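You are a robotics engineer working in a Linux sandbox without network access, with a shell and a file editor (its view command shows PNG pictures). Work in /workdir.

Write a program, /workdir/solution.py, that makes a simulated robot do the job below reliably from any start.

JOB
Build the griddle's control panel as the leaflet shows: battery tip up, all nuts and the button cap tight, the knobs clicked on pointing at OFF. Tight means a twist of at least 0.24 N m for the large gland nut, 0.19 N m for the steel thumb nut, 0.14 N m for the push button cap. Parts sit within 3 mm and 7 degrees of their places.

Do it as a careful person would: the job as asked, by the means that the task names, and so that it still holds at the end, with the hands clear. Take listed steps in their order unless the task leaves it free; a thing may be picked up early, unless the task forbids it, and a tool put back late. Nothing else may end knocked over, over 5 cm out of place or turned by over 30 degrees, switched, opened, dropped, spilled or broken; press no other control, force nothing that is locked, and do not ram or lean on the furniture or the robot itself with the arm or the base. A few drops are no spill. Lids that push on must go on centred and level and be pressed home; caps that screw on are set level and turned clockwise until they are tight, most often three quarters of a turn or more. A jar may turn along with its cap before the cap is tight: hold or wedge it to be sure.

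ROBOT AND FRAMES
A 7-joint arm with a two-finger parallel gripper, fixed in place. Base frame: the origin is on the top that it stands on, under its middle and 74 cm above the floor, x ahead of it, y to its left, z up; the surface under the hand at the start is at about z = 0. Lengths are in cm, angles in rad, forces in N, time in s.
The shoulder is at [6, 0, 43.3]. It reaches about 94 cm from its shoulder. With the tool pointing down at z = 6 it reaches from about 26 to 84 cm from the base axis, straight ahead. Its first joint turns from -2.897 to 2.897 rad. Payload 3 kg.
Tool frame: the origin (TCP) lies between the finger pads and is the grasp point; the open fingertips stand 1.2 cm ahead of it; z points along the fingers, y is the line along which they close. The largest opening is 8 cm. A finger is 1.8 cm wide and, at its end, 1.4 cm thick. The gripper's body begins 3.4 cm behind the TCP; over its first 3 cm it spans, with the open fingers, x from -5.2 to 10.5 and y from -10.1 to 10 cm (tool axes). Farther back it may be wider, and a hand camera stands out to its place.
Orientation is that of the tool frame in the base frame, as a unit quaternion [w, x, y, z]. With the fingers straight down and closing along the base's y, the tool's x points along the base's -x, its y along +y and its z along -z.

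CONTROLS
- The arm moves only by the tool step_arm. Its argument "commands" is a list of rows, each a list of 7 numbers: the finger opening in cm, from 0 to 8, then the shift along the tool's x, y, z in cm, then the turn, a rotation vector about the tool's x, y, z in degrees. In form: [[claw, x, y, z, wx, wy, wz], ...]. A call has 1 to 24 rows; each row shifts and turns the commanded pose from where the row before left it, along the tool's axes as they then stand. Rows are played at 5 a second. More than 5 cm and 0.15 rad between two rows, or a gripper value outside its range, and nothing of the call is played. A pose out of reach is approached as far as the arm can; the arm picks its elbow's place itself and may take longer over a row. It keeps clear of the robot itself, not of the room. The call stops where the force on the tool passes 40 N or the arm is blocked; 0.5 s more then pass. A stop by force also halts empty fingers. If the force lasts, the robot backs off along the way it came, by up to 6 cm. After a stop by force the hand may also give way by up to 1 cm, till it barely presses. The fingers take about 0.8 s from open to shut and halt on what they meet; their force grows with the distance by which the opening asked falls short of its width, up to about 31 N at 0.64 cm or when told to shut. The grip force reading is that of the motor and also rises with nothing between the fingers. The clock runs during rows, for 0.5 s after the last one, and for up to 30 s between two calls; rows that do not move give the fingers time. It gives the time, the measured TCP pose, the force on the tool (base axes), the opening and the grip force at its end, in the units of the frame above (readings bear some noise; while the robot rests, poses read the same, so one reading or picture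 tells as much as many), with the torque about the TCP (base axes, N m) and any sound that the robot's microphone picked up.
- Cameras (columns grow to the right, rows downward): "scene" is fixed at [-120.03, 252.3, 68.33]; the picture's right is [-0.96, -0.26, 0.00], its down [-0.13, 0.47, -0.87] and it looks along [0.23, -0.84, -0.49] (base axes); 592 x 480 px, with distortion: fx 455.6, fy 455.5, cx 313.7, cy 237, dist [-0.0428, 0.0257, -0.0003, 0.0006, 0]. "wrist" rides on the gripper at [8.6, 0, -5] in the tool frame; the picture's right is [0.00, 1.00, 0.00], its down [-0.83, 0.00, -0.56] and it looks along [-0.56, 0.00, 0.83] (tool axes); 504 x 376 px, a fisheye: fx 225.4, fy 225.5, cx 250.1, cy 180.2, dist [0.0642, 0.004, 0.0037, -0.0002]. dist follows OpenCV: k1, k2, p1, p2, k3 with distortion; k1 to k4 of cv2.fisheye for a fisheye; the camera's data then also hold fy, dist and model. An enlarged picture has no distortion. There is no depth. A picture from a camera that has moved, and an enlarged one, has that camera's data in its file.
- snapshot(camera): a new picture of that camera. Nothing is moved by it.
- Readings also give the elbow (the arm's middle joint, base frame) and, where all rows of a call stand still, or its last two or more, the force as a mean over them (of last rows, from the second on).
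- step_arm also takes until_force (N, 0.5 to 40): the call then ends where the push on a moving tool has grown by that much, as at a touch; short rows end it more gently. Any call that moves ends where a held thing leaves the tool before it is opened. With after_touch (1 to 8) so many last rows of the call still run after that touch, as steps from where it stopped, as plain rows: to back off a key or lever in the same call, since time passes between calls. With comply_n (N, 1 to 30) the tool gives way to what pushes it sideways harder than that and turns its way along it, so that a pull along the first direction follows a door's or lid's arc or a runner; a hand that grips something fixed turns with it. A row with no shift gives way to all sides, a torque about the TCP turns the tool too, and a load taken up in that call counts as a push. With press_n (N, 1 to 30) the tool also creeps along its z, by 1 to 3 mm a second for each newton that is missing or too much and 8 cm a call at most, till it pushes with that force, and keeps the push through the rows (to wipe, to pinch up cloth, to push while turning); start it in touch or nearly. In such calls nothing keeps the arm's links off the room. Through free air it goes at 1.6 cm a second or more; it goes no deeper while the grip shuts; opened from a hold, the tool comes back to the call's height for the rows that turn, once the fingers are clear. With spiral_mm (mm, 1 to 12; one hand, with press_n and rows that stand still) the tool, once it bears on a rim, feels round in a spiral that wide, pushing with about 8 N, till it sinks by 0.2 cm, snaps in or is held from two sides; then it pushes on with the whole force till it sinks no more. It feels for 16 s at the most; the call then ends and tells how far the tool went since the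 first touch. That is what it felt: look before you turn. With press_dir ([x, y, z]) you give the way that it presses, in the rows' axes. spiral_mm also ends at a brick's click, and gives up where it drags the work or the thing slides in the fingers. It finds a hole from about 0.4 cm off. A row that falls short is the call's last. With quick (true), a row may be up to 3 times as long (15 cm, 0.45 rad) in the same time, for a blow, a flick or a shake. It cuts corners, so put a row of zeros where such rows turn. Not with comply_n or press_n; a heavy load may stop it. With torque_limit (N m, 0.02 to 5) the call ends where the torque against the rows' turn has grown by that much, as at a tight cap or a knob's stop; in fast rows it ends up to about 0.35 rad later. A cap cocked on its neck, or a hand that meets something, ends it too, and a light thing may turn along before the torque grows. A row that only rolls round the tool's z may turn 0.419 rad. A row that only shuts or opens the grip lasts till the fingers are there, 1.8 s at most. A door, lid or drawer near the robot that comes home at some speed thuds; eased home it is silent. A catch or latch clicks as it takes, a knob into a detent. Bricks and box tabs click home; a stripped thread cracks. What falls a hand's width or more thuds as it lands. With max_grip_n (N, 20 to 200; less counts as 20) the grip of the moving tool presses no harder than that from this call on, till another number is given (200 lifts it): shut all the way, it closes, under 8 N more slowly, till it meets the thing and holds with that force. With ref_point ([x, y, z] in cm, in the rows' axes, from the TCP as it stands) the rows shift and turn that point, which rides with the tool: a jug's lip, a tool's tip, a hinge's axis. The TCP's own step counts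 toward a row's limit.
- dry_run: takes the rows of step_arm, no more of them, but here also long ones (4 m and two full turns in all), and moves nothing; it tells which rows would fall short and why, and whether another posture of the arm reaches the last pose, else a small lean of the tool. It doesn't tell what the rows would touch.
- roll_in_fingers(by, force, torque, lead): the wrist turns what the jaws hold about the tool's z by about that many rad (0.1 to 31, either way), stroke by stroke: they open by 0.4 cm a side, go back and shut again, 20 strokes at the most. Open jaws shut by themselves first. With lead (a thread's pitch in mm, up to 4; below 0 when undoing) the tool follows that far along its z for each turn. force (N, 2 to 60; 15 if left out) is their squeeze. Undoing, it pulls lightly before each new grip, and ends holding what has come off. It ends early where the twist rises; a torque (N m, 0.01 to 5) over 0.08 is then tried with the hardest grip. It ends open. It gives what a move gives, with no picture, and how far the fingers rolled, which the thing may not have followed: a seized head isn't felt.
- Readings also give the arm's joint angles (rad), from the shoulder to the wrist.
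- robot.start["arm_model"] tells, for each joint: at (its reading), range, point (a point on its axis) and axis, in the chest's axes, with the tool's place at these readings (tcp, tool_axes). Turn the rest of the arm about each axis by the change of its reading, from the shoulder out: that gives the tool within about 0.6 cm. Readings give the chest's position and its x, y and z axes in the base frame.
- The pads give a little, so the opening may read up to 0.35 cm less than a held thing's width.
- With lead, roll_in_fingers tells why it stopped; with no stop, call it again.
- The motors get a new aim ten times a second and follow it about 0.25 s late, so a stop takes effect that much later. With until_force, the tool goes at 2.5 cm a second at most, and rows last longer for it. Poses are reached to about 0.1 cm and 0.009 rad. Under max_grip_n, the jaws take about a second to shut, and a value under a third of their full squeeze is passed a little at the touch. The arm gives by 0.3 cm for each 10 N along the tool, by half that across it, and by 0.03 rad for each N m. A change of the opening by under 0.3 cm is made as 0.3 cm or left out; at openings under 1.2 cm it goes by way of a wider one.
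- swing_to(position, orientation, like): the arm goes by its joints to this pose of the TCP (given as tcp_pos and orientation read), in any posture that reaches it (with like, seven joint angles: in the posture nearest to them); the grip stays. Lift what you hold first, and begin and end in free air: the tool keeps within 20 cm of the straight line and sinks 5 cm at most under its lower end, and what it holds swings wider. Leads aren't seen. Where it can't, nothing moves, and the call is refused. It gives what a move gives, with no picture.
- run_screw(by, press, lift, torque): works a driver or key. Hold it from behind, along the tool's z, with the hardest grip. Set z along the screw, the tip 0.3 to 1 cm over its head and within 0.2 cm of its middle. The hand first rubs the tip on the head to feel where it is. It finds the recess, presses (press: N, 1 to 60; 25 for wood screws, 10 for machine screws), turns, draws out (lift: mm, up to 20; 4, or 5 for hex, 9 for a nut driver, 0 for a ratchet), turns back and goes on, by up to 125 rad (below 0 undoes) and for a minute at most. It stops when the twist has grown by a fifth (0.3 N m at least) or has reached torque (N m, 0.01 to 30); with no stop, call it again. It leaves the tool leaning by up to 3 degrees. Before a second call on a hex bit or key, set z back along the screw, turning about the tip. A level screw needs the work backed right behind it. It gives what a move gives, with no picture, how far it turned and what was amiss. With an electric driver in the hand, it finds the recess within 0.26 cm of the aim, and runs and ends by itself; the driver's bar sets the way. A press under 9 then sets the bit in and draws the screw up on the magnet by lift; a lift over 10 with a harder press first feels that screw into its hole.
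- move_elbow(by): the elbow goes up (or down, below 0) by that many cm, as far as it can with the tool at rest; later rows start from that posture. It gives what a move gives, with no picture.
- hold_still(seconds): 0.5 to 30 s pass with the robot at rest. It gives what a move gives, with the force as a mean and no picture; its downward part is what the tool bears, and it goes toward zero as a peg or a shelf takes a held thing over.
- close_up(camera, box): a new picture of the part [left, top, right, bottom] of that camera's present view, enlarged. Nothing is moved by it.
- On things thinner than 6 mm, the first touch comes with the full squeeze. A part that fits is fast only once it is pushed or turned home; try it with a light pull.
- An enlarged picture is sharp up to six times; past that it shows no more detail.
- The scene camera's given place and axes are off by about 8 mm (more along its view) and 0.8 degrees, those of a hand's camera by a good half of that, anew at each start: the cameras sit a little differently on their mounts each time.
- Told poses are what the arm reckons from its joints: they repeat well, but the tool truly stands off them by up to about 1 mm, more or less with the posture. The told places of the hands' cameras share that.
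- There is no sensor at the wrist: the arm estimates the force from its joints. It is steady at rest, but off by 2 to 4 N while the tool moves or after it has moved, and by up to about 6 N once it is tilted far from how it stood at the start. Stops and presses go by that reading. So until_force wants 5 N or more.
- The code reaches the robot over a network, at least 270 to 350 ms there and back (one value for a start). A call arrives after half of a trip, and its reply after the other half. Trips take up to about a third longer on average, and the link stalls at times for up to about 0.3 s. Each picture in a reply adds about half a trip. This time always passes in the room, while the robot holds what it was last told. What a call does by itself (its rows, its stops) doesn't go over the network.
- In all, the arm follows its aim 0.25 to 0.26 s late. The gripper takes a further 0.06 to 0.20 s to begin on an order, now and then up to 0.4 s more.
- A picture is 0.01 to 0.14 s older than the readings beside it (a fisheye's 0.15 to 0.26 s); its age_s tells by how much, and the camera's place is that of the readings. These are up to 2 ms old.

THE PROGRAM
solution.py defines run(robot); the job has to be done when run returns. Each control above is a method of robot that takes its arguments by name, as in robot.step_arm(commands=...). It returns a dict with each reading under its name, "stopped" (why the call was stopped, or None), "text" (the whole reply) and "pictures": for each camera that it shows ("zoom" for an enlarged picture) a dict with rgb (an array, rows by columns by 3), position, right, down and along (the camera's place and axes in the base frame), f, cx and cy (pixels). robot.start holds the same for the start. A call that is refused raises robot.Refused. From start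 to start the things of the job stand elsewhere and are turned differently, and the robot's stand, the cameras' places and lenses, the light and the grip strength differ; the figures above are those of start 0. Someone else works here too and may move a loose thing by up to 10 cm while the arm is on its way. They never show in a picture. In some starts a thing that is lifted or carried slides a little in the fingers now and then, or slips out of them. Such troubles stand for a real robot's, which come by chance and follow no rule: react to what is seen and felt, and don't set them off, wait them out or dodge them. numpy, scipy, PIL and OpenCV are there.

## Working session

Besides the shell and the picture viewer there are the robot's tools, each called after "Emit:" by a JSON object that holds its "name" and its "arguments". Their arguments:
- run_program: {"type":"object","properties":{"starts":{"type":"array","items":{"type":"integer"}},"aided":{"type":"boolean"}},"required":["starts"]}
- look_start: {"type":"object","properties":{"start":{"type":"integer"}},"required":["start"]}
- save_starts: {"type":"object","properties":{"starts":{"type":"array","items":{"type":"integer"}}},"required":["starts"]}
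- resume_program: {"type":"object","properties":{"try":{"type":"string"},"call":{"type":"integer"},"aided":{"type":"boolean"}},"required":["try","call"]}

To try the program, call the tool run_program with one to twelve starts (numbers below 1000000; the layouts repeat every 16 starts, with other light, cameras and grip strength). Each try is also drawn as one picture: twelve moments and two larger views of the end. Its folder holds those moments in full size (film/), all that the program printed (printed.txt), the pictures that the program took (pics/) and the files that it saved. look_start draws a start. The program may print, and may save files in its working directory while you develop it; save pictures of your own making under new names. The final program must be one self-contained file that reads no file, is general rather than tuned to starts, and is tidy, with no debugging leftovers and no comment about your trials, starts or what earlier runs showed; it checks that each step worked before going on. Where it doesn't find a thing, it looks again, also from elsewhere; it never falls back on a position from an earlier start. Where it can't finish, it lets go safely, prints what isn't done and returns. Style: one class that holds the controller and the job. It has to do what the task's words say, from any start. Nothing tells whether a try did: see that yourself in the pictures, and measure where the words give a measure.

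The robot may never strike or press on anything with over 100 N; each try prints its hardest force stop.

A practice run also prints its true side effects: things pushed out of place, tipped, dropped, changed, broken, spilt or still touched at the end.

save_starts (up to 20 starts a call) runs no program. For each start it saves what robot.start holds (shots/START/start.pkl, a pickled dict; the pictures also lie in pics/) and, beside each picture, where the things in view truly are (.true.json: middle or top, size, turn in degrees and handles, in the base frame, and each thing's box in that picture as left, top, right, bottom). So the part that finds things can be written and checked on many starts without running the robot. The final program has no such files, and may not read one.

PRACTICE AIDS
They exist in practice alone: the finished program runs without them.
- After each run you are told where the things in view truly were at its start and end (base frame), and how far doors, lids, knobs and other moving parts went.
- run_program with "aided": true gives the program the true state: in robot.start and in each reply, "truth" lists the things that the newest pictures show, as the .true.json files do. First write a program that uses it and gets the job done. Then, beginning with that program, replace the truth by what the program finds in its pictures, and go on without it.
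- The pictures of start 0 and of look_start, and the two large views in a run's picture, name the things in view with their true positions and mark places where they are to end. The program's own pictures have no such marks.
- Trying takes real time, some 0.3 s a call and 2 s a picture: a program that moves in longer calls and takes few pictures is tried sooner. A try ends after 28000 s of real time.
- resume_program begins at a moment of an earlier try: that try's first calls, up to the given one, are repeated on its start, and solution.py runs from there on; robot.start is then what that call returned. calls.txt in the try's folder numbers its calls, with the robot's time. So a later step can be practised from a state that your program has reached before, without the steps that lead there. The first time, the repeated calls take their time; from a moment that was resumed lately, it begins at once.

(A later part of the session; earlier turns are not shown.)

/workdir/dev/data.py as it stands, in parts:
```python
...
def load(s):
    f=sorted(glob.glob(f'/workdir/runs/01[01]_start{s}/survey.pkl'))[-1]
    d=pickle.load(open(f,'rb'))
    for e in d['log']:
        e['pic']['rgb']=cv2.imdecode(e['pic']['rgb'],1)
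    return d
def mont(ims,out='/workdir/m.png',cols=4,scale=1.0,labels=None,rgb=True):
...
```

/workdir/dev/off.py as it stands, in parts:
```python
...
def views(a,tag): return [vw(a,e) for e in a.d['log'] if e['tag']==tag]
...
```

```bash
cd /workdir; cat src/c_motion.py
```

```text
    # ------------------------------------------------------------------ kinematics

    @staticmethod
    def forward(q):
        """TCP, tool axes, elbow and wrist for joint angles (last axis)."""
        upper = rot_z(q[..., 0]) @ rot_y(q[..., 1]) @ rot_z(q[..., 2])
        fore = upper @ rot_y(q[..., 3])
        hand = fore @ rot_z(q[..., 4]) @ rot_y(q[..., 5])
        elbow = SHOULDER + upper @ UPPER_ARM
        wrist = elbow + fore @ FOREARM
        return wrist + hand @ WRIST_TO_TCP, hand @ rot_z(q[..., 6]), elbow, wrist

    def postures(self, pos, rot):
        """The elbow-up joint angles that reach a pose, sampled along the last joint."""
        q7 = np.linspace(*self.limits[6], 200)
        hand = rot @ rot_z(-q7)
        reach = pos - hand @ WRIST_TO_TCP - SHOULDER
        a, b = np.linalg.norm(UPPER_ARM), np.linalg.norm(FOREARM)
        kink = np.arctan2(UPPER_ARM[0], UPPER_ARM[2]) - np.arctan2(FOREARM[0], FOREARM[2])
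        local = np.einsum("nji,nj->ni", hand, reach)
        with np.errstate(invalid="ignore"):
            q4 = np.arccos(((reach ** 2).sum(1) - a * a - b * b) / (2 * a * b)) + kink
            bent = rot_y(-q4) @ UPPER_ARM + FOREARM
            roll = np.arcsin(-local[:, 1] / bent[:, 0])
        found = []
        for q5 in (roll, wrap(np.pi - roll)):
            q6 = wrap(np.arctan2(bent[:, 0] * np.cos(q5), bent[:, 2])
                      - np.arctan2(local[:, 0], local[:, 2]))
            upper = hand @ rot_y(-q6) @ rot_z(-q5) @ rot_y(-q4)
            for s in (1, -1):
                found.append(np.c_[np.arctan2(s * upper[:, 1, 2], s * upper[:, 0, 2]),
                                   s * np.arccos(np.clip(upper[:, 2, 2], -1, 1)),
                                   np.arctan2(s * upper[:, 2, 1], -s * upper[:, 2, 0]),
                                   q4, q5, q6, q7])
        q = np.vstack(found)
        return q[(self.joint_room(q) > 0) & (np.abs(q[:, 2]) < 1.5)]

    def joint_room(self, q):
        return np.minimum(q - self.limits[:, 0], self.limits[:, 1] - q).min(-1)

    def posture_for(self, poses):
        """The cost and joint angles of the best posture to begin a run of poses in."""
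        first = self.postures(*poses[0])
        q, room, strain = first, self.joint_room(first), 0.0
        for pose in poses[1:]:
            options = self.postures(*pose)
            if not len(options) or not len(first):
                return np.inf, None
            gaps = np.linalg.norm(q[:, None] - options[None], axis=2)
            q, strain = options[gaps.argmin(1)], np.maximum(strain, gaps.min(1))
            room = np.minimum(room, self.joint_room(q))
        if not len(first):
            return np.inf, None
        cost = (6.0 * np.maximum(0.3 - room, 0) + 0.4 * np.abs(first[:, 2])
                + 2.0 * np.maximum(strain - 0.5, 0)
                + 0.12 * np.linalg.norm(first - self.joints, axis=1))
        cost[(room < 0.04) | (strain > 1.2)] = np.inf
        return cost.min(), first[cost.argmin()]

    # ------------------------------------------------------------------ clearance

    @staticmethod
    def hand_boxes(width):
        """The pads, fingers, body and camera of the hand as boxes in tool axes."""
        h = width / 2
        return np.array([
            ((-0.9, h, -0.7), (0.9, h + 1.5, FINGER_TIP)),
            ((-0.9, -h - 1.5, -0.7), (0.9, -h, FINGER_TIP)),
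            ((-1.05, h + 0.8, -3.4), (1.05, h + 2.7, -0.7)),
            ((-1.05, -h - 2.7, -3.4), (1.05, -h - 0.8, -0.7)),
            ((-2.0, -10.3, -6.5), (2.0, 10.3, -3.4)), ((-3.0, -10.3, -11.0), (3.0, 10.3, -6.5)),
            ((-5.2, -1.6, -8.1), (-3.0, 1.6, -4.5)), ((7.6, -1.2, -8.3), (10.9, 1.2, -5.0)),
            ((3.0, -0.5, -9.8), (7.6, 0.5, -7.0))])

    def hand_points(self, width, step):
        """Points on the hand and the wrist, in tool axes."""
        turn = np.arange(0, 2 * np.pi, step / 4.5)
        wrist = [rot_z(turn) @ (4.5, 0.0, z) for z in (-11.0, -15.0, -21.0, -27.0)]
        return np.vstack([box_points(low, high, step) for low, high in self.hand_boxes(width)] + wrist)

    @staticmethod
    def clearance(pos, rot, points, solids):
        """The least distance between tool-fixed points and solids, for one pose or many."""
        world = np.asarray(pos)[..., None, :] + points @ np.swapaxes(rot, -1, -2)
        flat = world.reshape(-1, 3)
        middle = (flat.min(0) + flat.max(0)) / 2
        spread = np.linalg.norm(flat.max(0) - middle)
        least = np.full(world.shape[:-2], 3.0)
        for solid in solids:
            if distance_to(solid, middle) < spread + 3.0:
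                least = np.minimum(least, distance_to(solid, world).min(-1))
        return least

    def air_room(self, pos, rot):
        """The clearance of the hand and its load when all that lies on the table is a block."""
        points = np.vstack([self.hand_points(self.width, 2.0), self.load_points()])
        clutter = Solid((0.0, 0.0, 0.0), (200.0, 200.0, CLUTTER_TOP))
        return self.clearance(pos, rot, points, [clutter, *STAND, *self.leaflet_solids(1.0)])

    def joint_path(self, start, end):
        count = int(np.abs(end - start).max() / 0.06) + 3
        return start + np.linspace(0, 1, count)[:, None] * (end - start)

    def path_is_clear(self, start, end):
        pos, rot, elbow, wrist = self.forward(self.joint_path(start, end))
        if pos[:, 2].min() < min(CLUTTER_TOP + FINGER_TIP, pos[0, 2] - 0.1, pos[-1, 2] - 0.1):
            return False
        if rot[:, 2, 2].max() > min(-0.6, rot[0, 2, 2], rot[-1, 2, 2]) + 0.3:
            return False
        room = self.air_room(pos, rot)
        arm = np.vstack([wrist, (2 * wrist + elbow) / 3])
        return (room.min() > min(0.3, room[0] - 0.05, room[-1] - 0.05)
                and all(distance_to(s, arm).min() > 9.0 for s in self.leaflet_solids(0.0)))

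    def routes(self, goal):
        """Clear ways to a posture as lists of postures, straight or by way of higher poses."""
        start = self.joints
        if self.path_is_clear(start, goal):
            yield [goal]
        for rise in (3.0, 7.0, 13.0, 20.0):
            for shares in ((0.5,), (0.33, 0.67), (0.0, 0.25, 0.5, 0.75, 1.0)):
                for out in (0.0, 6.0, -6.0):
                    way = [self.raised(start, goal, s, rise, out) for s in shares] + [goal]
                    if all(self.path_is_clear(a, b) for a, b in zip([start] + way, way)):
                        yield way

    def raised(self, start, goal, share, rise, out):
        """A posture part of the way from start to goal, with the TCP moved up and outwards."""
        q = start + share * (goal - start)
        ends, here = self.forward(np.array([start, goal]))[0], self.forward(q)[0]
        aim = here + out * unit((here - SHOULDER) * (1, 1, 0))
        aim[2] = (1 - share) * ends[0, 2] + share * ends[1, 2] + rise
        for _ in range(6):
            pos = self.forward(q + np.vstack([np.zeros(7), 1e-4 * np.eye(7)]))[0]
            slope = (pos[1:] - pos[0]).T / 1e-4
            q = q + slope.T @ np.linalg.solve(slope @ slope.T + 20.0 * np.eye(3), aim - pos[0])
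            q = np.clip(q, self.limits[:, 0] + 0.05, self.limits[:, 1] - 0.05)
        return q

    # ------------------------------------------------------------------ motion

    def note(self, reply):
        """Takes over the readings of a reply."""
        w, x, y, z = reply["orientation"]
        self.pos = np.array(reply["tcp_pos"], float)
        self.joints = np.array(reply["joint angles"], float)
        self.rot = Rotation.from_quat([x, y, z, w]).as_matrix()
        self.width = float(reply["width"])
        self.force = np.array(reply["contact_force"], float)
        self.torque = np.array(reply["wrist_torque"], float)
        self.reply = reply
        return reply

    def rows(self, poses, step=4.0, turn=0.13):
        """The rows that lead in straight lines through the poses."""
        rows, (pos, rot) = [], (self.pos, self.rot)
        for goal, goal_rot in poses:
            spin = Rotation.from_matrix(rot.T @ goal_rot).as_rotvec()
            count = int(max(1, np.ceil(np.linalg.norm(goal - pos) / step),
                            np.ceil(np.linalg.norm(spin) / turn)))
            for _ in range(count):
                shift = rot.T @ (goal - pos) / count
                rows.append([float(v) for v in (self.claw, *shift, *np.degrees(spin / count))])
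                rot = rot @ Rotation.from_rotvec(spin / count).as_matrix()
            pos, rot = goal, goal_rot
        return rows

    def play(self, rows, **options):
        """Plays rows; tells whether they ran to their end."""
        for i in range(0, len(rows), 24):
            if self.note(self.robot.step_arm(commands=rows[i:i + 24], **options))["stopped"]:
                return False
        return True

    def move(self, pos, rot=None, step=4.0, **options):
        return self.play(self.rows([(pos, self.rot if rot is None else rot)], step), **options)

    def settle(self, pos, rot, within=0.04):
        """Goes to a pose and corrects what the motors leave over."""
        for _ in range(3):
            spin = Rotation.from_matrix(self.rot.T @ rot).magnitude()
            if np.linalg.norm(self.pos - pos) < within and spin < within / 8:
                break
            self.move(pos, rot)

    def set_claw(self, width, **options):
        self.claw = float(np.clip(width, 0.0, 8.0))
        self.play([[self.claw, 0, 0, 0, 0, 0, 0]], **options)

    def can_reach(self, poses):
        reply = self.robot.dry_run(commands=self.rows(poses, step=60.0, turn=3.0))
        return not reply.get("would fall short")

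    def swing(self, goal, depth=0):
        """Goes by the joints to a posture, in halves where the way bows out."""
        pos, rot, _, _ = self.forward(self.joint_path(self.joints, goal))
        bow = np.linalg.norm(np.cross(pos - pos[0], unit(pos[-1] - pos[0])), axis=1).max()
        if bow < 17.0 and pos[:, 2].min() > min(pos[0, 2], pos[-1, 2]) - 4.0:
            x, y, z, w = Rotation.from_matrix(rot[-1]).as_quat().tolist()
            try:
                self.note(self.robot.swing_to(position=pos[-1].tolist(), orientation=[w, x, y, z],
                                              like=goal.tolist()))
                return np.linalg.norm(self.pos - pos[-1]) < 1.0
            except self.robot.Refused:
                depth += 1
        return (depth < 3 and self.swing((self.joints + goal) / 2, depth + 1)
                and self.swing(goal, depth + 1))

    def travel(self, goal):
        """Goes through free air to a posture; tells whether it got there."""
        for attempt in range(3):
            ways = self.routes(goal)
            for _ in range(attempt):
                next(ways, None)
            way = next(ways, None)
            if way is None:
                break
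            if all(self.swing(q) for q in way):
                return True
        return False

    def go_to_best(self, options):
        """Goes to the first pose of the best of (cost, poses) options that the arm can follow.

        Gives that option's poses, or None.
        """
        ranked = []
        for cost, poses in sorted(options, key=lambda option: option[0]):
            if len(ranked) >= 4 and cost > sorted(r[0] for r in ranked)[3]:
                break
            extra, q = self.posture_for(poses)
            if np.isfinite(extra):
                ranked.append((cost + extra, q, poses))
        for _, q, poses in sorted(ranked, key=lambda option: option[0])[:6]:
            if self.travel(q) and (len(poses) == 1 or self.can_reach(poses[1:] + poses[:1])):
                return poses
        return None
```

```bash
cd /workdir; cat src/d_vision.py; cat dev/off.py dev/data.py
```

```text
    # ------------------------------------------------------------------ pictures

    def view_from(self, picture):
        axes = np.array([picture["right"], picture["down"], picture["along"]], float).T
        rgb = np.asarray(picture["rgb"], np.float32)
        return View(rgb, np.log(rgb + 12.0), np.array(picture["position"], float),
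                    Rotation.from_matrix(axes).as_matrix(),
                    np.array([picture["f"], picture.get("fy") or picture["f"]]),
                    np.array([picture["cx"], picture["cy"]]),
                    picture["dist"] if picture.get("model") == "fisheye" else None,
                    self.pos, self.rot, self.width, {})

    def camera(self, view):
        """The pose of the camera in a view, with what calibration found out about its mount."""
        return view.pos + view.axes @ self.mount_error[:3], view.axes @ turned_by(self.mount_error[3:])

    def project(self, view, points):
        eye, axes = self.camera(view)
        ray = (points - eye) @ axes
        if view.dist is None:
            return view.centre + view.focal * ray[..., :2] / np.maximum(ray[..., 2:], 0.01)
        radius = np.hypot(ray[..., :1], ray[..., 1:2]) + 1e-9
        angle = np.minimum(np.arctan2(radius, ray[..., 2:]), 1.4)
        bent = angle * np.polyval([*view.dist[::-1], 1.0], angle ** 2)
        return view.centre + view.focal * ray[..., :2] * bent / radius

    def in_sight(self, view, points):
        """Which points are in the picture and not behind the hand."""
        pixels = self.project(view, points)
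        seen = np.all((pixels > 2) & (pixels < np.array(view.rgb.shape[1::-1]) - 3), axis=-1)
        if view.dist is not None:
            seen &= np.linalg.norm(pixels - view.centre, axis=-1) < 1.1 * view.focal[0]
        eye = (self.camera(view)[0] - view.tool_pos) @ view.tool_rot
        ray = (points - view.tool_pos) @ view.tool_rot - eye + 1e-9
        for low, high in self.hand_boxes(view.width)[:5]:
            a, b = (low - eye) / ray, (high - eye) / ray
            enter, leave = np.minimum(a, b).max(-1), np.maximum(a, b).min(-1)
            seen &= (enter > leave) | (leave < 0) | (enter > 0.97)
        return seen

    @staticmethod
    def sample(image, pixels):
        flat = pixels.reshape(-1, 2).astype(np.float32)
        rows = np.pad(flat, ((0, 1000 - len(flat) % 1000), (0, 0))).reshape(-1, 1000, 2)
        values = cv2.remap(image, rows, None, cv2.INTER_LINEAR, borderMode=cv2.BORDER_REPLICATE)
        depth = image.shape[2]
        return values.reshape(-1, depth)[:len(flat)].reshape(*pixels.shape[:-1], depth)

    @staticmethod
    def slopes(image, blur):
        smooth = cv2.GaussianBlur(image, (0, 0), blur)
        return [cv2.Sobel(smooth, -1, *order, scale=blur / 8) for order in ((1, 0), (0, 1))]

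    def edge_field(self, image, blur):
        """For each pixel, the doubled direction of the edge there, as long as it is distinct."""
        gx, gy = self.slopes(image, blur)
        xx, yy, xy = (gx * gx).sum(-1), (gy * gy).sum(-1), (gx * gy).sum(-1)
        return np.dstack([xx - yy, 2 * xy]) / (xx + yy + FAINT_EDGE ** 2)[..., None]

    # ------------------------------------------------------------------ outlines

    @staticmethod
    @lru_cache(None)
    def material(profile):
        """A map of a profile's inside, 100 pixels to the cm."""
        inside = np.zeros((1400, 300), np.uint8)
        cv2.fillPoly(inside, [np.round((np.array(profile) + (0, 1)) * 100).astype(np.int32)], 1)
        return cv2.erode(inside, np.ones((3, 3))) > 0

    def outline(self, shape, eye, spacing):
        """Points and tangents on the edges of a shape that show from an eye in its frame."""
        points, tangents = [], []
        for x, y, profile in shape.turned:
            away, facing = np.hypot(eye[0] - x, eye[1] - y), heading(eye - (x, y, 0))
            for (r, z), (next_r, next_z) in zip(profile, profile[1:] + profile[:1]):
                if r > 0:
                    turn = np.linspace(0, 2 * np.pi, int(2 * np.pi * r / spacing) + 3, endpoint=False)
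                    points.append(rot_z(turn) @ (r, 0, z) + (x, y, 0))
                    tangents.append(rot_z(turn)[:, :, 1])
                if next_z - z > 0.25 and 0 < r < away:
                    side = np.linspace((r, 0, z), (next_r, 0, next_z), int((next_z - z) / spacing) + 3)
                    for turn in facing + np.array([1, -1]) * np.arccos(r / away):
                        points.append(side[1:-1] @ rot_z(turn).T + (x, y, 0))
                        tangents.append(np.tile(UP, (len(side) - 2, 1)))
        for start, end in shape.edges:
            along = np.subtract(end, start)
            points.append(np.linspace(start, end, int(np.linalg.norm(along) / spacing) + 3)[1:-1])
            tangents.append(np.tile(unit(along), (len(points[-1]), 1)))
        points, tangents = np.vstack(points), np.vstack(tangents)
        rays = points[:, None] + unit(eye - points)[:, None] * (0.04 * 1.14 ** np.arange(42))[:, None]
        shown = np.ones(len(points), bool)
        for x, y, profile in shape.turned:
            radius = np.minimum(np.hypot(rays[..., 0] - x, rays[..., 1] - y) * 100 + 0.5, 299)
            height = np.clip(rays[..., 2] * 100 + 100.5, 0, 1399)
            shown &= ~self.material(profile)[height.astype(int), radius.astype(int)].any(1)
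        return points[shown], tangents[shown]

    def trace(self, view, shape, pos, rot, gap):
        """The outline of a thing in a view, a point every gap pixels: points and their normals."""
        eye = self.camera(view)[0]
        spacing = gap * np.linalg.norm(eye - pos) / view.focal[0]
        points, tangents = self.outline(shape, (eye - pos) @ rot, spacing)
        points, tangents = pos + points @ rot.T, tangents @ rot.T
        along = unit(self.project(view, points + 0.01 * tangents) - self.project(view, points))
        return points, along[:, ::-1] * (1, -1)

    def scores(self, views, shape, pos, rot, offsets, blur, gap=5.0, masked=True):
        """How well the pictures' edges follow a thing's outline, for each offset of the thing."""
        total, share = np.zeros(len(offsets)), 0.0
        for view in views:
            if blur not in view.fields:
                view.fields[blur] = self.edge_field(view.log, blur)
            points, normals = self.trace(view, shape, pos, rot, gap)
            seen = self.in_sight(view, points) | (not masked)
            x, y = normals[seen].T
            field = self.sample(view.fields[blur], self.project(view, points[seen] + offsets[:, None]))
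            total += (field[..., 0] @ (x * x - y * y) + field[..., 1] @ (2 * x * y)) / len(seen)
            share += seen.mean()
        return total / max(share, 0.6)

    def score(self, views, shape, pos, rot):
        return self.scores(views, shape, pos, rot, np.zeros((1, 3)), 1.0, 2.5)[0]

    def nearest_edges(self, view, pixels, normals, reach):
        """How far along its normal each pixel lies from an edge, and how distinct that edge is."""
        if "slopes" not in view.fields:
            view.fields["slopes"] = self.slopes(view.log, 1.0)
        steps = np.arange(-reach - 0.25, reach + 0.3, 0.25)
        places = pixels[:, None] + steps[:, None] * normals[:, None]
        gx, gy = (self.sample(slope, places) for slope in view.fields["slopes"])
        x, y = normals[:, None, :1], normals[:, None, 1:]
        across, along = np.linalg.norm(gx * x + gy * y, axis=-1), np.linalg.norm(gy * x - gx * y, axis=-1)
        peak = across[:, 1:-1]
        is_edge = (peak >= across[:, :-2]) & (peak > across[:, 2:]) & (peak > 2 * along[:, 1:-1])
        distinct = is_edge * peak / (peak + FAINT_EDGE)
        best = (distinct * np.exp(-0.5 * (steps[1:-1] / reach) ** 2)).argmax(1)
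        return steps[1:-1][best], distinct[np.arange(len(best)), best]

    def fit(self, views, shape, pos, rot, slack):
        """Draws a thing's pose onto the edges; slack tells its freedom along and about its axes."""
        change = np.zeros(6)
        for reach in (3.0, 3.0, 2.5, 2.0, 2.0):
            here, axes = pos + rot @ change[:3], rot @ turned_by(change[3:])
            normal, pull, count = np.zeros((6, 6)), np.zeros(6), 0
            for view in views:
                points, normals = self.trace(view, shape, here, axes, 3.0)
                seen = self.in_sight(view, points)
                points, normals = points[seen], normals[seen]
                pixels = self.project(view, points)
                miss, distinct = self.nearest_edges(view, pixels, normals, reach)
                moves = [*rot.T, *(np.cross(axis, points - here) for axis in rot.T)]
                slope = np.array([((self.project(view, points + 1e-3 * move) - pixels) * normals).sum(1)
                                  for move in moves]) / 1e-3
                weight = distinct ** 2 / (1 + (2.5 * miss / reach) ** 2)
                normal, pull = normal + slope * weight @ slope.T, pull + slope @ (weight * miss)
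                count += len(points)
            prior = (1 + count / 60) / (np.array(slack) + 1e-6) ** 2
            change += np.linalg.solve(normal + np.diag(prior), pull - prior * change)
        pos, rot = pos + rot @ change[:3], rot @ turned_by(change[3:])
        return Sighting(pos, rot, self.score(views, shape, pos, rot))

    def locate(self, view, shape, pos, rot, reach, slack):
        """Finds a thing within a reach of where it is expected, along its own axes."""
        pixel = np.linalg.norm(self.camera(view)[0] - pos) / view.focal[0]
        blur = float(np.clip(round(max(reach) / pixel / 25), 2, 4))
        for blur, reach in ((blur, reach), (1.0, np.minimum(reach, 2 * blur * pixel))):
            offsets = grid(reach, 1.3 * blur * pixel) @ rot.T
            pos = pos + offsets[self.scores([view], shape, pos, rot, offsets, blur).argmax()]
        return self.fit([view], shape, pos, rot, slack)

    def hunt(self, views, shape, middle, reach, yaws, count=6, cell=0.5):
        """The best few poses for a large thing on the table, by its level edges."""
        points, tangents = self.outline(shape, np.array([0.0, 0.0, 500.0]), 1.0)
        level = np.abs(tangents[:, 2]) < 0.1
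        points, tangents = points[level], tangents[level]
        margin, half = int(np.hypot(*points[:, :2].T).max() / cell) + 2, int(reach / cell)
        size = 2 * (margin + half) + 1
        plane = (grid((margin + half + 0.5, margin + half + 0.5, 0), 1) * cell + middle * FLAT)
        plane = plane.reshape(size, size, 3)
        fields = {}
        for z in np.unique(points[:, 2].round()):
            height = points[points[:, 2].round() == z, 2].mean()
            total, seen = np.zeros((size, size, 2), np.float32), np.zeros((size, size, 1), np.float32)
            for view in views:
                shown = self.in_sight(view, plane + height * UP)[..., None]
                smooth = cv2.GaussianBlur(view.log, (0, 0), 0.8)
                top_view = self.sample(smooth, self.project(view, plane + height * UP))
                total, seen = total + shown * self.edge_field(top_view, 1.0), seen + shown
            fields[z] = np.moveaxis(total / np.maximum(seen, 1), 2, 0).copy()
        best, best_yaw = np.full((2 * half + 1,) * 2, -np.inf, np.float32), np.zeros((2 * half + 1,) * 2)
        for yaw in yaws:
            total = np.zeros_like(best)
            for point, tangent in zip(points @ rot_z(yaw).T, tangents @ rot_z(yaw).T):
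                column, row = np.round(point[:2] / cell).astype(int) + margin
                field = fields[point[2].round()][:, row:row + len(best), column:column + len(best)]
                doubled = 2 * heading(tangent)
                total -= float(np.cos(doubled)) * field[0] + float(np.sin(doubled)) * field[1]
            best_yaw[total > best] = yaw
            best = np.maximum(best, total)
        found = []
        for _ in range(count):
            row, column = np.unravel_index(best.argmax(), best.shape)
            found.append(self.fit(views, shape, plane[row + margin, column + margin],
                                  rot_z(best_yaw[row, column]), (3, 3, 0, 0, 0, 0.2)))
            cv2.circle(best, (int(column), int(row)), 6, -np.inf, -1)
        return sorted(found, key=lambda sighting: -sighting.score)

    def spot(self, view, shape, middle, reach, count):
        """The best few places for a small upright thing round a point."""
        pixel = np.linalg.norm(self.camera(view)[0] - middle) / view.focal[0]
        offsets, marks, places = grid((3.0, 3.0, 0), 1.7 * pixel), [], []
        for cell in middle * FLAT + grid((reach + 2.9, reach + 2.9, 0), 6.0):
            if self.in_sight(view, cell + grid((3, 3, 0), 3.0)).any():
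                marks.append(self.scores([view], shape, cell + 0.3 * UP, LEVEL, offsets, 1.0, masked=False))
                places.append(cell + offsets)
        found = []
        if marks:
            marks, places = np.concatenate(marks), np.vstack(places)
            for _ in range(count):
                place = places[marks.argmax()]
                marks[np.linalg.norm(places - place, axis=1) < 1.3] = -1.0
                found.append(self.locate(view, shape, self.on_floor(place), LEVEL, (0.4, 0.4, 0), STANDING))
        return found

    def on_floor(self, place):
        """The point on the table, or on a tray's floor, under a place."""
        inside = any(np.all(np.abs((place - tray.pos) @ tray.rot)[:2] < (10.75, 13.25))
                     for tray in self.trays)
        return place * FLAT + (0.4 if inside else 0.0) * UP
import sys,time; sys.path.insert(0,'/workdir/dev')
from data import *
np.set_printoptions(precision=2,suppress=True,linewidth=200)
import glob,os
_src=''.join(open('/workdir/src/'+f).read() for f in ('a_head.py','a_shapes.py'))+'\nclass Off:\n    pass\n'+''.join(open(f).read() for f in sorted(glob.glob('/workdir/src/[c-y]_*.py')))
open('/tmp/offsrc.py','w').write(_src); exec(compile(_src,'/tmp/offsrc.py','exec'))
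CAL=pickle.load(open('/workdir/dev/cal1.pkl','rb'))
def mk(s,cal=True):
    a=Off(); a.mount_error=CAL[s][:6].copy() if cal else np.zeros(6); a.width=8.0; a.d=load(s)
    a.T={}
    for t in a.d['truth']: a.T.setdefault(t['name'],[]).append(t)
    return a
def vw(a,e):
    a.pos,a.rot=e['pos'],e['rot']; return a.view_from(e['pic'])
def views(a,tag): return [vw(a,e) for e in a.d['log'] if e['tag']==tag]
def overlay(a,v,items,k=1,crop=None,gamma=0.7):
    im=cv2.resize(np.clip((v.rgb/255)**gamma*255,0,255).astype(np.uint8),None,fx=k,fy=k,interpolation=cv2.INTER_CUBIC); U=None
    for sh,s in items:
        P,_=a.trace(v,sh,s[0],s[1],6/k); ok=a.in_sight(v,P); U=(a.project(v,P)+0.5)*k-0.5
        for u,o in zip(U,ok):
            if np.abs(u).max()<5000: cv2.circle(im,tuple(np.round(u).astype(int).tolist()),1,(0,255,0) if o else (255,0,255),-1)
    if crop: u=(U.min(0)+U.max(0))/2; im=cv2.getRectSubPix(im,(crop,crop),(float(u[0]),float(u[1])))
    return im
import pickle,glob,cv2,numpy as np
def load(s):
    f=sorted(glob.glob(f'/workdir/runs/01[01]_start{s}/survey.pkl'))[-1]
    d=pickle.load(open(f,'rb'))
    for e in d['log']:
        e['pic']['rgb']=cv2.imdecode(e['pic']['rgb'],1)
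    return d
def mont(ims,out='/workdir/m.png',cols=4,scale=1.0,labels=None,rgb=True):
    ims=[cv2.resize(i,None,fx=scale,fy=scale,interpolation=cv2.INTER_CUBIC if scale>1 else cv2.INTER_AREA) for i in ims]
    ims=[i if i.ndim==3 else np.dstack([i]*3) for i in ims]
    h=max(i.shape[0] for i in ims); w=max(i.shape[1] for i in ims)
    rows=(len(ims)+cols-1)//cols
    M=np.zeros((rows*h,min(cols,len(ims))*w,3),np.uint8)
    for k,i in enumerate(ims):
        y,x=(k//cols)*h,(k%cols)*w
        M[y:y+i.shape[0],x:x+i.shape[1]]=i[...,::-1] if rgb else i
        if labels: cv2.putText(M,str(labels[k]),(x+3,y+14),0,0.5,(0,255,255),1)
    cv2.imwrite(out,M)
```

```bash
cd /workdir; cat dev/survey_main.py; cat dev/vis0.py | head -120
```

```text
import pickle
CAM_P=np.array([8.6,0,-5.0])
_al=np.array([-0.562,0,0.8271]); _al/=np.linalg.norm(_al)
CAM_R=np.array([[0,1,0],np.cross(_al,[0,1,0]),_al]).T
FK=(225.4,225.5,250.1,180.2,[0.0642,0.004,0.0037,-0.0002])
def fish(v):
    v=np.atleast_2d(v); r=np.hypot(v[:,0],v[:,1])+1e-12; th=np.arctan2(r,v[:,2]); k=FK[4]
    d=th*(1+k[0]*th**2+k[1]*th**4+k[2]*th**6+k[3]*th**8)
    return np.c_[FK[2]+FK[0]*d*v[:,0]/r,FK[3]+FK[1]*d*v[:,1]/r]
def run(robot):
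    np.set_printoptions(precision=2,suppress=True,linewidth=200)
    a=PanelBuilder(robot); truth={}; log=[]
    def keep(o,tag):
        for t in o['truth']: truth[(t['name'],tuple(t['centre']))]=t
        for k,p in o['pictures'].items():
            p=dict(p); p['rgb']=cv2.imencode('.png',p['rgb'])[1]
            log.append(dict(tag=tag,pic=p,pos=a.pos,rot=a.rot,joints=a.joints))
    def zoom(P,half,tag):
        c=(a.rot@CAM_R).T@(np.array(P,float)-a.pos-a.rot@CAM_P)
        u=c[:2]/c[2]; h=half/c[2]
        uv=fish(np.array([[u[0]-h,u[1],1],[u[0]+h,u[1],1],[u[0],u[1]-h,1],[u[0],u[1]+h,1]]))
        box=[int(max(0,uv[0,0])),int(max(0,uv[2,1])),int(min(504,uv[1,0]+1)),int(min(376,uv[3,1]+1))]
        keep(robot.close_up(camera='wrist',box=box),tag)
    a.move(np.array([a.pos[0],a.pos[1],45]))
    azs=[0.95,0.15,-0.65,-1.45]
    if a.pos[1]<0: azs=azs[::-1]
    for az in azs:
        p=SHOULDER*[1,1,0]+[40*np.cos(az),40*np.sin(az),46]
        r=a.go_to_best([(0,[(p,tool_down(az,-0.35))])]); 
        if r is None: print('no',az)
        keep(robot.snapshot(camera='wrist'),'wide')
    for t in robot.start['truth']: truth[(t['name'],tuple(t['centre']))]=t
    T=lambda n:[t for t in truth.values() if t['name']==n]
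    C=lambda n:np.array([t['centre'] for t in T(n)])
    sp=C('brass valve spindle'); ex=unit(sp[0]-sp[1]); Mc=C('gas manifold')[0]
    if ex@(Mc-sp[0])<0: ex=-ex
    ey=np.cross(UP,ex); ly=np.arctan2(ex[1],ex[0])
    Lc=(sp.mean(0)+30*ex+17*ey)*[1,1,0]+[0,0,13.3]
    a.leaflet_solids=lambda m:[Solid(Lc,(23+m,16.5+m,2+m),0,rot_z(ly)@Rotation.from_rotvec([0.941,0,0]).as_matrix())]
    def above(P,h):
        az=np.arctan2(P[1],P[0]-6); opts=[]
        for yaw in az+np.arange(12)*np.pi/6:
            for lean in (-0.2,-0.4,0,0.2):
                R=tool_down(yaw,lean); ray=R@np.array([-np.sin(0.4),0,np.cos(0.4)])
                p=P-ray*h-R@CAM_P
                if a.air_room(p,R)>1: opts.append((abs(lean+0.4)*2,[(p,R)]))
        if a.go_to_best(opts) is None: print('no view',P)
    def hover(P,h):
        az=np.arctan2(P[1],P[0]-6); opts=[]
        for yaw in az+np.arange(12)*np.pi/6:
            for lean in (0,0.3,-0.3,0.5):
                R=tool_down(yaw,lean); p=P-R[:,2]*h/np.cos(lean)
                if a.air_room(p,R)>0.5: opts.append((abs(lean)*5,[(p,R)]))
        if a.go_to_best(opts) is None: print('no hover',P); return False
        return True
    cen={'valve':(sp.mean(0)-8.5*ey)*[1,1,0],'mid':(Mc+C('black fascia panel')[0])/2*[1,1,0],'knob':(sp.mean(0)-8.5*ey+59*ex)*[1,1,0]}
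    order=['valve','mid','knob']
    if a.pos[1]<0: order=order[::-1]
    for n in order:
        P=cen[n]; above(P,36); zoom(P,19,n)
    my=np.radians(T('gas manifold')[0]['yaw']); mx=np.array([np.cos(my),np.sin(my),0])
    V=Mc+1.5*mx
    az=np.arctan2(V[1],V[0]-6)
    for dy,h,dx,dyy in ((0,9,0,0),(1.3,9,0,0),(2.6,9,0,0),(3.9,9,0,0),(2.6,9,5,5),(2.6,9,-3,-5),(2.6,16,0,0),(2.6,16,8,0)):
        R=tool_down(az+dy); p=V+[0,0,h]-R[:,0]*dx+R[:,1]*dyy
        if a.air_room(p,R)>0.3 and a.go_to_best([(0,[(p,R)])]): zoom(V,4,'cal')
        else: print('no cal',dy,h,dx)
    for u,z in ((-13.4,7),(-7,6),(8,4),(13.4,7)):
        P=Mc*[1,1,0]+u*mx+[0,0,z]
        if hover(P,16-z): zoom(P-[0,0,1],4,'man%g'%u)
    P=C('black fascia panel')[0]
    if hover(P,20): zoom(P,17,'fascia')
    parts=[t for t in truth.values() if any(k in t['name'] for k in ('spindle','bush','nut','battery','burner knob','bezel','button cap'))]
    for t in sorted(parts,key=lambda t:np.array(t['centre'])@ex):
        P=np.array(t['centre']); P[2]=t['foot_top_z'][1]-0.7
        if hover(P,max(8,12.5-P[2])): zoom(t['centre'],max(3.5,t['size'][2]*0.6),t['name']); log[-1]['true']=t
    print(len(parts),'parts')
    pickle.dump(dict(log=log,truth=list(truth.values())),open('survey.pkl','wb'))
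import sys; sys.path.insert(0,'/workdir/dev')
from data import *
exec(open('/workdir/src/a_head.py').read())
from scipy.ndimage import map_coordinates
np.set_printoptions(precision=3,suppress=True,linewidth=200)
class V:
    def __init__(s,e):
        p=e['pic']; s.e=e; s.rgb=p['rgb']; s.f=p['f']; s.c=np.array([p['cx'],p['cy']]); s.p=np.array(p['position'],float)
        R=np.array([p['right'],p['down'],p['along']],float).T
        s.R=Rotation.from_matrix(R).as_matrix()
        s.img=np.log(s.rgb.astype(np.float32)+12)
        s.cache={}
    def cam(s,cal): return s.p+s.R@cal[:3], s.R@Rotation.from_rotvec(cal[3:6]).as_matrix()
    def proj(s,P,cal):
        p,R=s.cam(cal); v=(P-p)@R
        return s.c+s.f*(1+(cal[6] if len(cal)>6 else 0))*v[...,:2]/v[...,2:]
    def grad(s,sig):
        if sig not in s.cache:
            b=cv2.GaussianBlur(s.img,(0,0),sig)
            s.cache[sig]=np.dstack([cv2.Sobel(b,-1,1,0)/8,cv2.Sobel(b,-1,0,1)/8])
        return s.cache[sig]
    def strength(s,uv,n,sig=1.0):
        g=s.grad(sig); sh=uv.shape[:-1]
        u=uv.reshape(-1,2).astype(np.float32); N=len(u); pad=(-N)%1000
        u=np.vstack([u,np.zeros((pad,2),np.float32)]).reshape(-1,1000,2)
        gx=cv2.remap(np.ascontiguousarray(g[...,:3]),u,None,cv2.INTER_LINEAR).reshape(-1,3)[:N].reshape(sh+(3,))
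        gy=cv2.remap(np.ascontiguousarray(g[...,3:]),u,None,cv2.INTER_LINEAR).reshape(-1,3)[:N].reshape(sh+(3,))
        a=np.linalg.norm(gx*n[...,:1]+gy*n[...,1:],axis=-1); b=np.linalg.norm(-gx*n[...,1:]+gy*n[...,:1],axis=-1)
        return a,b
def circ(C,r,z,n=72,a0=0,a1=2*np.pi):
    a=np.linspace(a0,a1,n,endpoint=False)
    P=np.c_[C[0]+r*np.cos(a),C[1]+r*np.sin(a),np.full(n,z)]; T=np.c_[-np.sin(a),np.cos(a),0*a]
    return P,T
def pn(v,P,T,cal):
    uv=v.proj(P,cal); t=unit(v.proj(P+0.01*T,cal)-uv); return uv,np.stack([t[...,1],-t[...,0]],-1)
def shift_search(v,uv,n,rad,sig=1.5,step=2):
    o=np.arange(-rad,rad+1,step); G=np.stack(np.meshgrid(o,o),-1).reshape(-1,1,2)
    a,b=v.strength(uv+G,n,sig); sc=((a*a-b*b)/(a*a+b*b+0.04**2)).mean(1)
    return G[sc.argmax(),0],sc.max()
def snap(v,uv,n,w=3,sig=1.0):
    o=np.arange(-w-0.5,w+0.6,0.25)
    a,b=v.strength(uv[:,None]+o[None,:,None]*n[:,None],n[:,None],sig)
    pk=(a[:,1:-1]>=a[:,:-2])&(a[:,1:-1]>a[:,2:])&(a[:,1:-1]>2*b[:,1:-1])
    sc=np.where(pk,a[:,1:-1]/(a[:,1:-1]+0.04)*np.exp(-0.5*(o[1:-1]/w)**2),0); k=sc.argmax(1); i=np.arange(len(k))
    return uv+o[1:-1][k][:,None]*n, np.where(sc[i,k]>0,(a[i,k+1]/(a[i,k+1]+0.04)),0)
```

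View /workdir/start0/pics/000_scene.png

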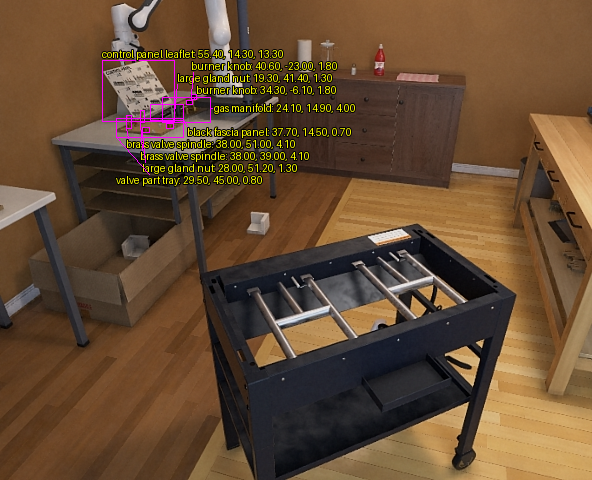

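```bash
cd /workdir; cat dev/vis1.py | head -60; cat t.py t2.py; cat runs/011_start0/printed.txt | tail -30; ls runs/011_start0 runs/011_start0/film; python -c "
import pickle
d=pickle.load(open('runs/011_start0/survey.pkl','rb'))
for t in d['truth']: print(t)
"; cat lay.py; ls pics
```

```text
from dev.vis0 import *
exec(open('/workdir/src/a_shapes.py').read())
from functools import lru_cache
@lru_cache(None)
def raster(profile):
    m=np.zeros((1000,300),np.uint8); cv2.fillPoly(m,[np.round((np.array(profile)+[0,0.1])*100).astype(np.int32)],1)
    return cv2.erode(m,np.ones((3,3)))>0
def outline(profile,eye,spacing=0.08):
    """returns idx0,idx1,share,angle for visible samples"""
    pr=np.array(profile,float); S=[]
    for i,(r,z) in enumerate(pr):
        if r>0:
            a=np.linspace(0,2*np.pi,int(2*np.pi*r/spacing),endpoint=False); S.append(np.c_[0*a+i,0*a+i,0*a,a])
        j=(i+1)%len(pr)
        if pr[j,1]-z>0.25 and r>0 and np.hypot(*eye[:2])>r:
            t=np.linspace(0,1,int((pr[j,1]-z)/spacing)+2)[1:-1]
            for sg in(1,-1): S.append(np.c_[0*t+i,0*t+j,t,0*t+np.arctan2(eye[1],eye[0])+sg*np.arccos(r/np.hypot(*eye[:2]))])
    S=np.vstack(S); P,T=pts(pr,S)
    ray=P[:,None]+unit(eye-P)[:,None]*(0.04*1.12**np.arange(48))[:,None]
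    hid=raster(profile)[np.clip(np.round((ray[...,2]+0.1)*100).astype(int),0,999),np.clip(np.round(np.hypot(ray[...,0],ray[...,1])*100).astype(int),0,299)].any(1)
    return S[~hid]
def pts(pr,S):
    i,j=S[:,0].astype(int),S[:,1].astype(int); rz=pr[i]+(pr[j]-pr[i])*S[:,2:3]; a=S[:,3]
    P=np.c_[rz[:,0]*np.cos(a),rz[:,0]*np.sin(a),rz[:,1]]
    T=np.where((i==j)[:,None],np.c_[-np.sin(a),np.cos(a),0*a],[0,0,1.0])
    return P,T
def feat(v,sig):
    k=('F',sig)
    if k not in v.cache:
        g=v.grad(sig)*sig; gx,gy=g[...,:3],g[...,3:]; a=(gx*gx).sum(-1); b=(gy*gy).sum(-1)
        v.cache[k]=((a-b)+2j*(gx*gy).sum(-1))/(a+b+0.04**2)
    return v.cache[k]
def search(v,profile,pos,cal,reach,sig=2.0):
    eye=v.cam(cal)[0]; S=outline(profile,eye-pos,0.15); P,T=pts(np.array(profile,float),S)
    step=1.5*sig*np.linalg.norm(eye-pos)/v.f; o=np.arange(-int(reach/step),int(reach/step)+1)*step
    G=np.stack(np.meshgrid(o,o,[0]),-1).reshape(-1,3)
    uv,n=pn(v,P+pos,T,cal); e=(n[:,0]-1j*n[:,1])**2
    u=np.clip(np.round(v.proj(P+pos+G[:,None],cal)).astype(int),0,503)
    sc=(feat(v,sig)[u[...,1],u[...,0]]*e).real.mean(1)
    return pos+G[sc.argmax()],sc.max()
def fit(v,profile,pos,cal,slack,it=4):
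    pr=np.array(profile,float); x=np.zeros(3)
    for i in range(it):
        S=outline(profile,v.cam(cal)[0]-pos-x); P,T=pts(pr,S); uv,n=pn(v,P+pos+x,T,cal); q,w=snap(v,uv,n,3 if i<2 else 2)
        x=least_squares(lambda x:np.r_[((v.proj(P+pos+x,cal)-q)*n).sum(1)*w,x/slack],x,loss='soft_l1',f_scale=0.5).x
    r=((v.proj(P+pos+x,cal)-q)*n).sum(1)
    return pos+x,(w*(np.abs(r)<1.2)).mean(),(S,q,n,w)
def draw(v,profile,pos,cal,size=500,k=2,mid=None):
    im=cv2.resize(v.rgb,None,fx=k,fy=k,interpolation=cv2.INTER_CUBIC); im=np.clip((im/255.)**0.6*255,0,255).astype(np.uint8)
    P,T=pts(np.array(profile,float),outline(profile,v.cam(cal)[0]-pos,0.12)); U=(v.proj(P+pos,cal)+0.5)*k-0.5
    for u in U: cv2.circle(im,tuple(np.round(u).astype(int).tolist()),1,(0,255,0),-1)
    u=(U.min(0)+U.max(0))/2; return cv2.getRectSubPix(im,(size,size),(float(u[0]),float(u[1])))
def rz(v,p,c,rs,zs):
    eye=v.cam(c)[0]; a0=np.arctan2(*(eye-p)[1::-1]); out=[]
    for sec in (np.linspace(-0.5,0.5,9),np.pi+np.linspace(-0.5,0.5,9),np.r_[np.linspace(1.1,1.7,5),-np.linspace(1.1,1.7,5)]):
        a=a0+sec; R,Z,A=np.meshgrid(rs,zs,a); P=p+np.stack([R*np.cos(A),R*np.sin(A),Z],-1); T=np.stack([-np.sin(A),np.cos(A),0*A],-1)
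        uv,n=pn(v,P,T,c); s,b=v.strength(uv,n,0.7); out.append((np.maximum(s-b,0)/(s+0.06)).mean(-1))
    return np.dstack(out)
def rzplot(m,rs,zs,sh,kr=300,kz=200):
    dr,dz=rs[1]-rs[0],zs[1]-zs[0]
from dev.off import *
SH={'brass valve spindle':SPINDLE,'red igniter battery':BATTERY,'white seal bush':BUSH,'large gland nut':GLAND_NUT,'steel thumb nut':THUMB_NUT,'push button cap':CAP,'chrome bezel':BEZEL,'burner knob':Shape(KNOB.turned)}
out=[]
for s in range(int(sys.argv[1]),int(sys.argv[2])):
    a=mk(s); W=views(a,'wide'); a.trays=a.hunt(W,TRAY,np.array([40,0,0.]),65,np.radians(np.arange(0,180,4)),2)
    for tag in('valve','knob'):
        v=views(a,tag)[0]; k=int(np.argmin([np.linalg.norm(t.pos-v.pos) for t in a.trays])); old=a.trays[k]
        a.trays[k]=tr=a.locate(v,TRAY,old.pos,old.rot,(1,1,0),(1,1,0,0,0,0.05))
        hs=[a.score([v],Shape(sum((placed(HOLDER,x,y) for x in(-6,0,6)),())),tr.pos,tr.rot) for y in(8.5,-8.5)]
        print(s,tag,tr.pos-old.pos,'%.2f'%tr.score,np.array(hs))
        for n,sh in SH.items():
            t0=time.time(); F=a.spot(v,sh,tr.pos,18,5); dt=time.time()-t0
            for f in F:
                dd=[(np.linalg.norm(f.pos[:2]-t['centre'][:2]),t['name']) for t in a.d['truth'] if t['centre'][2]>0]; d,nm=min(dd)
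                out.append((s,tag,n,f.score,d,nm,f.pos,dt))
pickle.dump(out,open(sys.argv[3],'wb'))
from dev.off import *
o=pickle.load(open('/tmp/a.pkl','rb'))+pickle.load(open('/tmp/b.pkl','rb'))
P={'brass valve spindle':[(0.25,7.3),(0.2,5.5),(0.2,3.5)],'red igniter battery':[(0.35,4.9),(0.3,2.0)],'white seal bush':[(0.66,1.6),(0.2,1.6),(1.1,1.6)],'large gland nut':[(1.1,1.8),(0.2,1.8)],'steel thumb nut':[(0.75,1.5),(0.1,1.5)],'push button cap':[(0.5,2.4),(1.25,1.9)],'chrome bezel':[(1.4,1.5),(0.2,1.5)],'burner knob':[(1.2,1.65)]}
S={}
for s in range(14):
    a=mk(s)
    for tag in('valve','knob'):
        v=views(a,tag)[0]; ref=np.median(v.log[150:350,150:350].reshape(-1,3),0)
        for x in o:
            if x[0]==s and x[1]==tag:
                f=[]
                for r,z in P[x[2]]:
                    c=np.median(a.sample(v.log,a.project(v,x[6]+rot_z(np.linspace(0,6.28,16))@(r,0,z))),0)-ref
                    f.append([c[1],c[0]-c[1],c[2]-c[1]])
                S.setdefault((x[2],x[5]==x[2] and x[4]<0.6),[]).append((np.ravel(f),x))
for n in P:
    T=np.array([f for f,x in S[n,True]]); print(n,'(lum, r-g, b-g) per patch'); print('   min',T.min(0)); print('   max',T.max(0))
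    lo,hi=T.min(0)-0.12,T.max(0)+0.12; thr=min(x[3] for f,x in S[n,True])-0.1
    for f,x in S[n,False]:
        if x[3]>thr and np.all((f>lo)&(f<hi)): print('      F',f,x[:2],'%.2f %.1f'%x[3:5],x[5])
no cal 2.6 9 5
no cal 2.6 16 8
14 parts
runs/011_start0:
calls.txt
film
film.png
pics
printed.txt
solution.py
survey.pkl

runs/011_start0/film:
00_0s.png
01_12s.png
02_18s.png
03_37s.png
04_44s.png
05_60s.png
06_65s.png
07_76s.png
08_82s.png
09_95s.png
10_103s.png
11_113s.png
{'name': 'gas manifold', 'centre': [24.1, 14.9, 4.0], 'size': [31.6, 11.5, 8.0], 'yaw': -96.0, 'tilt': 0, 'foot_top_z': [0.0, 8.0]}
{'name': 'black fascia panel', 'centre': [37.7, 14.5, 0.7], 'size': [30.4, 5.6, 1.4], 'yaw': -85.0, 'tilt': 0, 'foot_top_z': [0.0, 1.4]}
{'name': 'brass valve spindle', 'centre': [38.0, 51.0, 4.1], 'size': [1.6, 1.6, 7.4], 'yaw': -90.0, 'tilt': 0, 'foot_top_z': [0.4, 7.8]}
{'name': 'white seal bush', 'centre': [21.6, 53.7, 1.2], 'size': [1.6, 1.5, 1.6], 'yaw': -47.0, 'tilt': 0, 'foot_top_z': [0.4, 2.0]}
{'name': 'chrome bezel', 'centre': [27.5, -8.8, 1.2], 'size': [4.4, 4.2, 1.5], 'yaw': -137.0, 'tilt': 0, 'foot_top_z': [0.4, 1.9]}
{'name': 'brass valve spindle', 'centre': [38.0, 39.0, 4.1], 'size': [1.6, 1.6, 7.4], 'yaw': -90.0, 'tilt': 0, 'foot_top_z': [0.4, 7.8]}
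{'name': 'chrome bezel', 'centre': [32.3, -21.0, 1.2], 'size': [4.4, 4.2, 1.5], 'yaw': -78.0, 'tilt': 0, 'foot_top_z': [0.4, 1.9]}
{'name': 'red igniter battery', 'centre': [38.0, 45.0, 2.9], 'size': [1.4, 1.4, 5.0], 'yaw': -90.0, 'tilt': 0, 'foot_top_z': [0.4, 5.5]}
{'name': 'large gland nut', 'centre': [28.0, 51.2, 1.3], 'size': [3.4, 3.2, 1.8], 'yaw': -85.0, 'tilt': 0, 'foot_top_z': [0.4, 2.2]}
{'name': 'steel thumb nut', 'centre': [21.3, -8.2, 1.2], 'size': [2.4, 2.3, 1.5], 'yaw': -90.0, 'tilt': 0, 'foot_top_z': [0.4, 1.9]}
{'name': 'burner knob', 'centre': [34.3, -6.1, 1.8], 'size': [3.6, 3.5, 2.8], 'yaw': -110.0, 'tilt': 0, 'foot_top_z': [0.4, 3.3]}
{'name': 'large gland nut', 'centre': [19.3, 41.4, 1.3], 'size': [3.4, 3.2, 1.8], 'yaw': -24.0, 'tilt': 0, 'foot_top_z': [0.4, 2.2]}
{'name': 'steel thumb nut', 'centre': [21.2, -14.4, 1.2], 'size': [2.4, 2.3, 1.5], 'yaw': -90.0, 'tilt': 0, 'foot_top_z': [0.4, 1.9]}
{'name': 'burner knob', 'centre': [40.6, -23.0, 1.8], 'size': [3.6, 3.5, 2.8], 'yaw': 11.0, 'tilt': 0, 'foot_top_z': [0.4, 3.3]}
{'name': 'push button cap', 'centre': [21.2, -21.1, 1.6], 'size': [3.2, 3.1, 2.4], 'yaw': -90.0, 'tilt': 0, 'foot_top_z': [0.4, 2.8]}
{'name': 'white seal bush', 'centre': [24.5, 42.9, 1.2], 'size': [1.6, 1.5, 1.6], 'yaw': -113.0, 'tilt': 0, 'foot_top_z': [0.4, 2.0]}
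{'name': 'control panel leaflet', 'centre': [55.4, 14.3, 13.3], 'size': [42.0, 19.3, 26.5], 'yaw': -89.0, 'tilt': 0, 'foot_top_z': [0.0, 26.5]}
{'name': 'valve part tray', 'centre': [29.5, 45.0, 0.8], 'size': [22.0, 27.0, 1.6], 'yaw': -90.0, 'tilt': 0, 'foot_top_z': [0.0, 1.6]}
{'name': 'knob tray', 'centre': [30.0, -14.7, 0.7], 'size': [22.0, 27.0, 1.4], 'yaw': -90.0, 'tilt': 0, 'foot_top_z': [0.0, 1.4]}
{'name': 'burner tray', 'centre': [20.5, -17.0, -14.4], 'size': [26.0, 33.0, 2.2], 'yaw': -90.0, 'tilt': 0, 'foot_top_z': [-15.5, -13.3]}
{'name': 'small cooking plate', 'centre': [21.6, 47.5, -13.6], 'size': [23.6, 19.2, 3.0], 'yaw': -90.0, 'tilt': 0, 'foot_top_z': [-15.1, -12.1]}
{'name': 'camp grill plate tray', 'centre': [20.5, 47.5, -14.4], 'size': [27.0, 33.0, 2.2], 'yaw': -90.0, 'tilt': 0, 'foot_top_z': [-15.5, -13.3]}
{'name': 'control panel leaflet', 'centre': [60.2, 9.9, 13.3], 'size': [42.0, 19.3, 26.5], 'yaw': -90.0, 'tilt': 0, 'foot_top_z': [0.0, 26.5]}
{'name': 'steel roller', 'centre': [15.3, -15.0, -26.5], 'size': [18.2, 2.2, 2.2], 'yaw': -90.0, 'tilt': 2, 'foot_top_z': [-27.6, -25.4]}
import json,pickle
for s in range(16):
    d=pickle.load(open(f'shots/{s}/start.pkl','rb'))
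    print('==',s,d['tcp_pos'],d['orientation'],d['chest position'], d['pictures']['scene']['position'], d['pictures']['wrist']['f'],d['pictures']['wrist']['dist'])
    seen={}
    for c in('scene','wrist'):
        for t in json.load(open(f'shots/{s}/pics/000_{c}.true.json'))['things']:
            seen[(t['name'],tuple(t['centre']))]=t
    for k in sorted(seen):
        t=seen[k]; print('   ',t['name'],t['centre'],t['size'],t['yaw'],t['foot_top_z'],{a:b for a,b in t.items() if a not in('name','centre','size','yaw','foot_top_z','box','tilt')} or '')
```

```bash
cd /workdir; cat > t.py <<'E'
from dev.off import *
ims=[];lab=[]
for s in (0,3):
    a=mk(s)
    for tag in ('valve','mid','knob'):
        v=views(a,tag)[0]; ims.append(np.clip((v.rgb/255)**0.7*255,0,255).astype(np.uint8)); lab.append(f'{s} {tag}')
mont(ims,cols=3,labels=lab)
for s in range(14):
    a=mk(s); m=a.T['gas manifold'][0]; f=a.T['black fascia panel'][0]
    print(s,m['centre'],m['yaw'],'fascia',f['centre'],f['yaw'],'trays',a.T['valve part tray'][0]['centre'],a.T['knob tray'][0]['centre'],'leaf',a.T['control panel leaflet'][0]['centre'],a.T['control panel leaflet'][0]['yaw'])
E
python t.py
```

```text
0 [24.1, 14.9, 4.0] -96.0 fascia [37.7, 14.5, 0.7] -85.0 trays [29.5, 45.0, 0.8] [30.0, -14.7, 0.7] leaf [55.4, 14.3, 13.3] -89.0
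1 [24.1, 25.6, 4.0] -80.0 fascia [37.3, 25.0, 0.7] -92.0 trays [29.5, 55.0, 0.8] [29.5, -5.0, 0.7] leaf [56.4, 27.0, 13.3] -89.0Traceback (most recent call last):
  File "/workdir/t.py", line 10, in <module>
    print(s,m['centre'],m['yaw'],'fascia',f['centre'],f['yaw'],'trays',a.T['valve part tray'][0]['centre'],a.T['knob tray'][0]['centre'],'leaf',a.T['control panel leaflet'][0]['centre'],a.T['control panel leaflet'][0]['yaw'])
                                                                                                           ~~~^^^^^^^^^^^^^
KeyError: 'knob tray'
```

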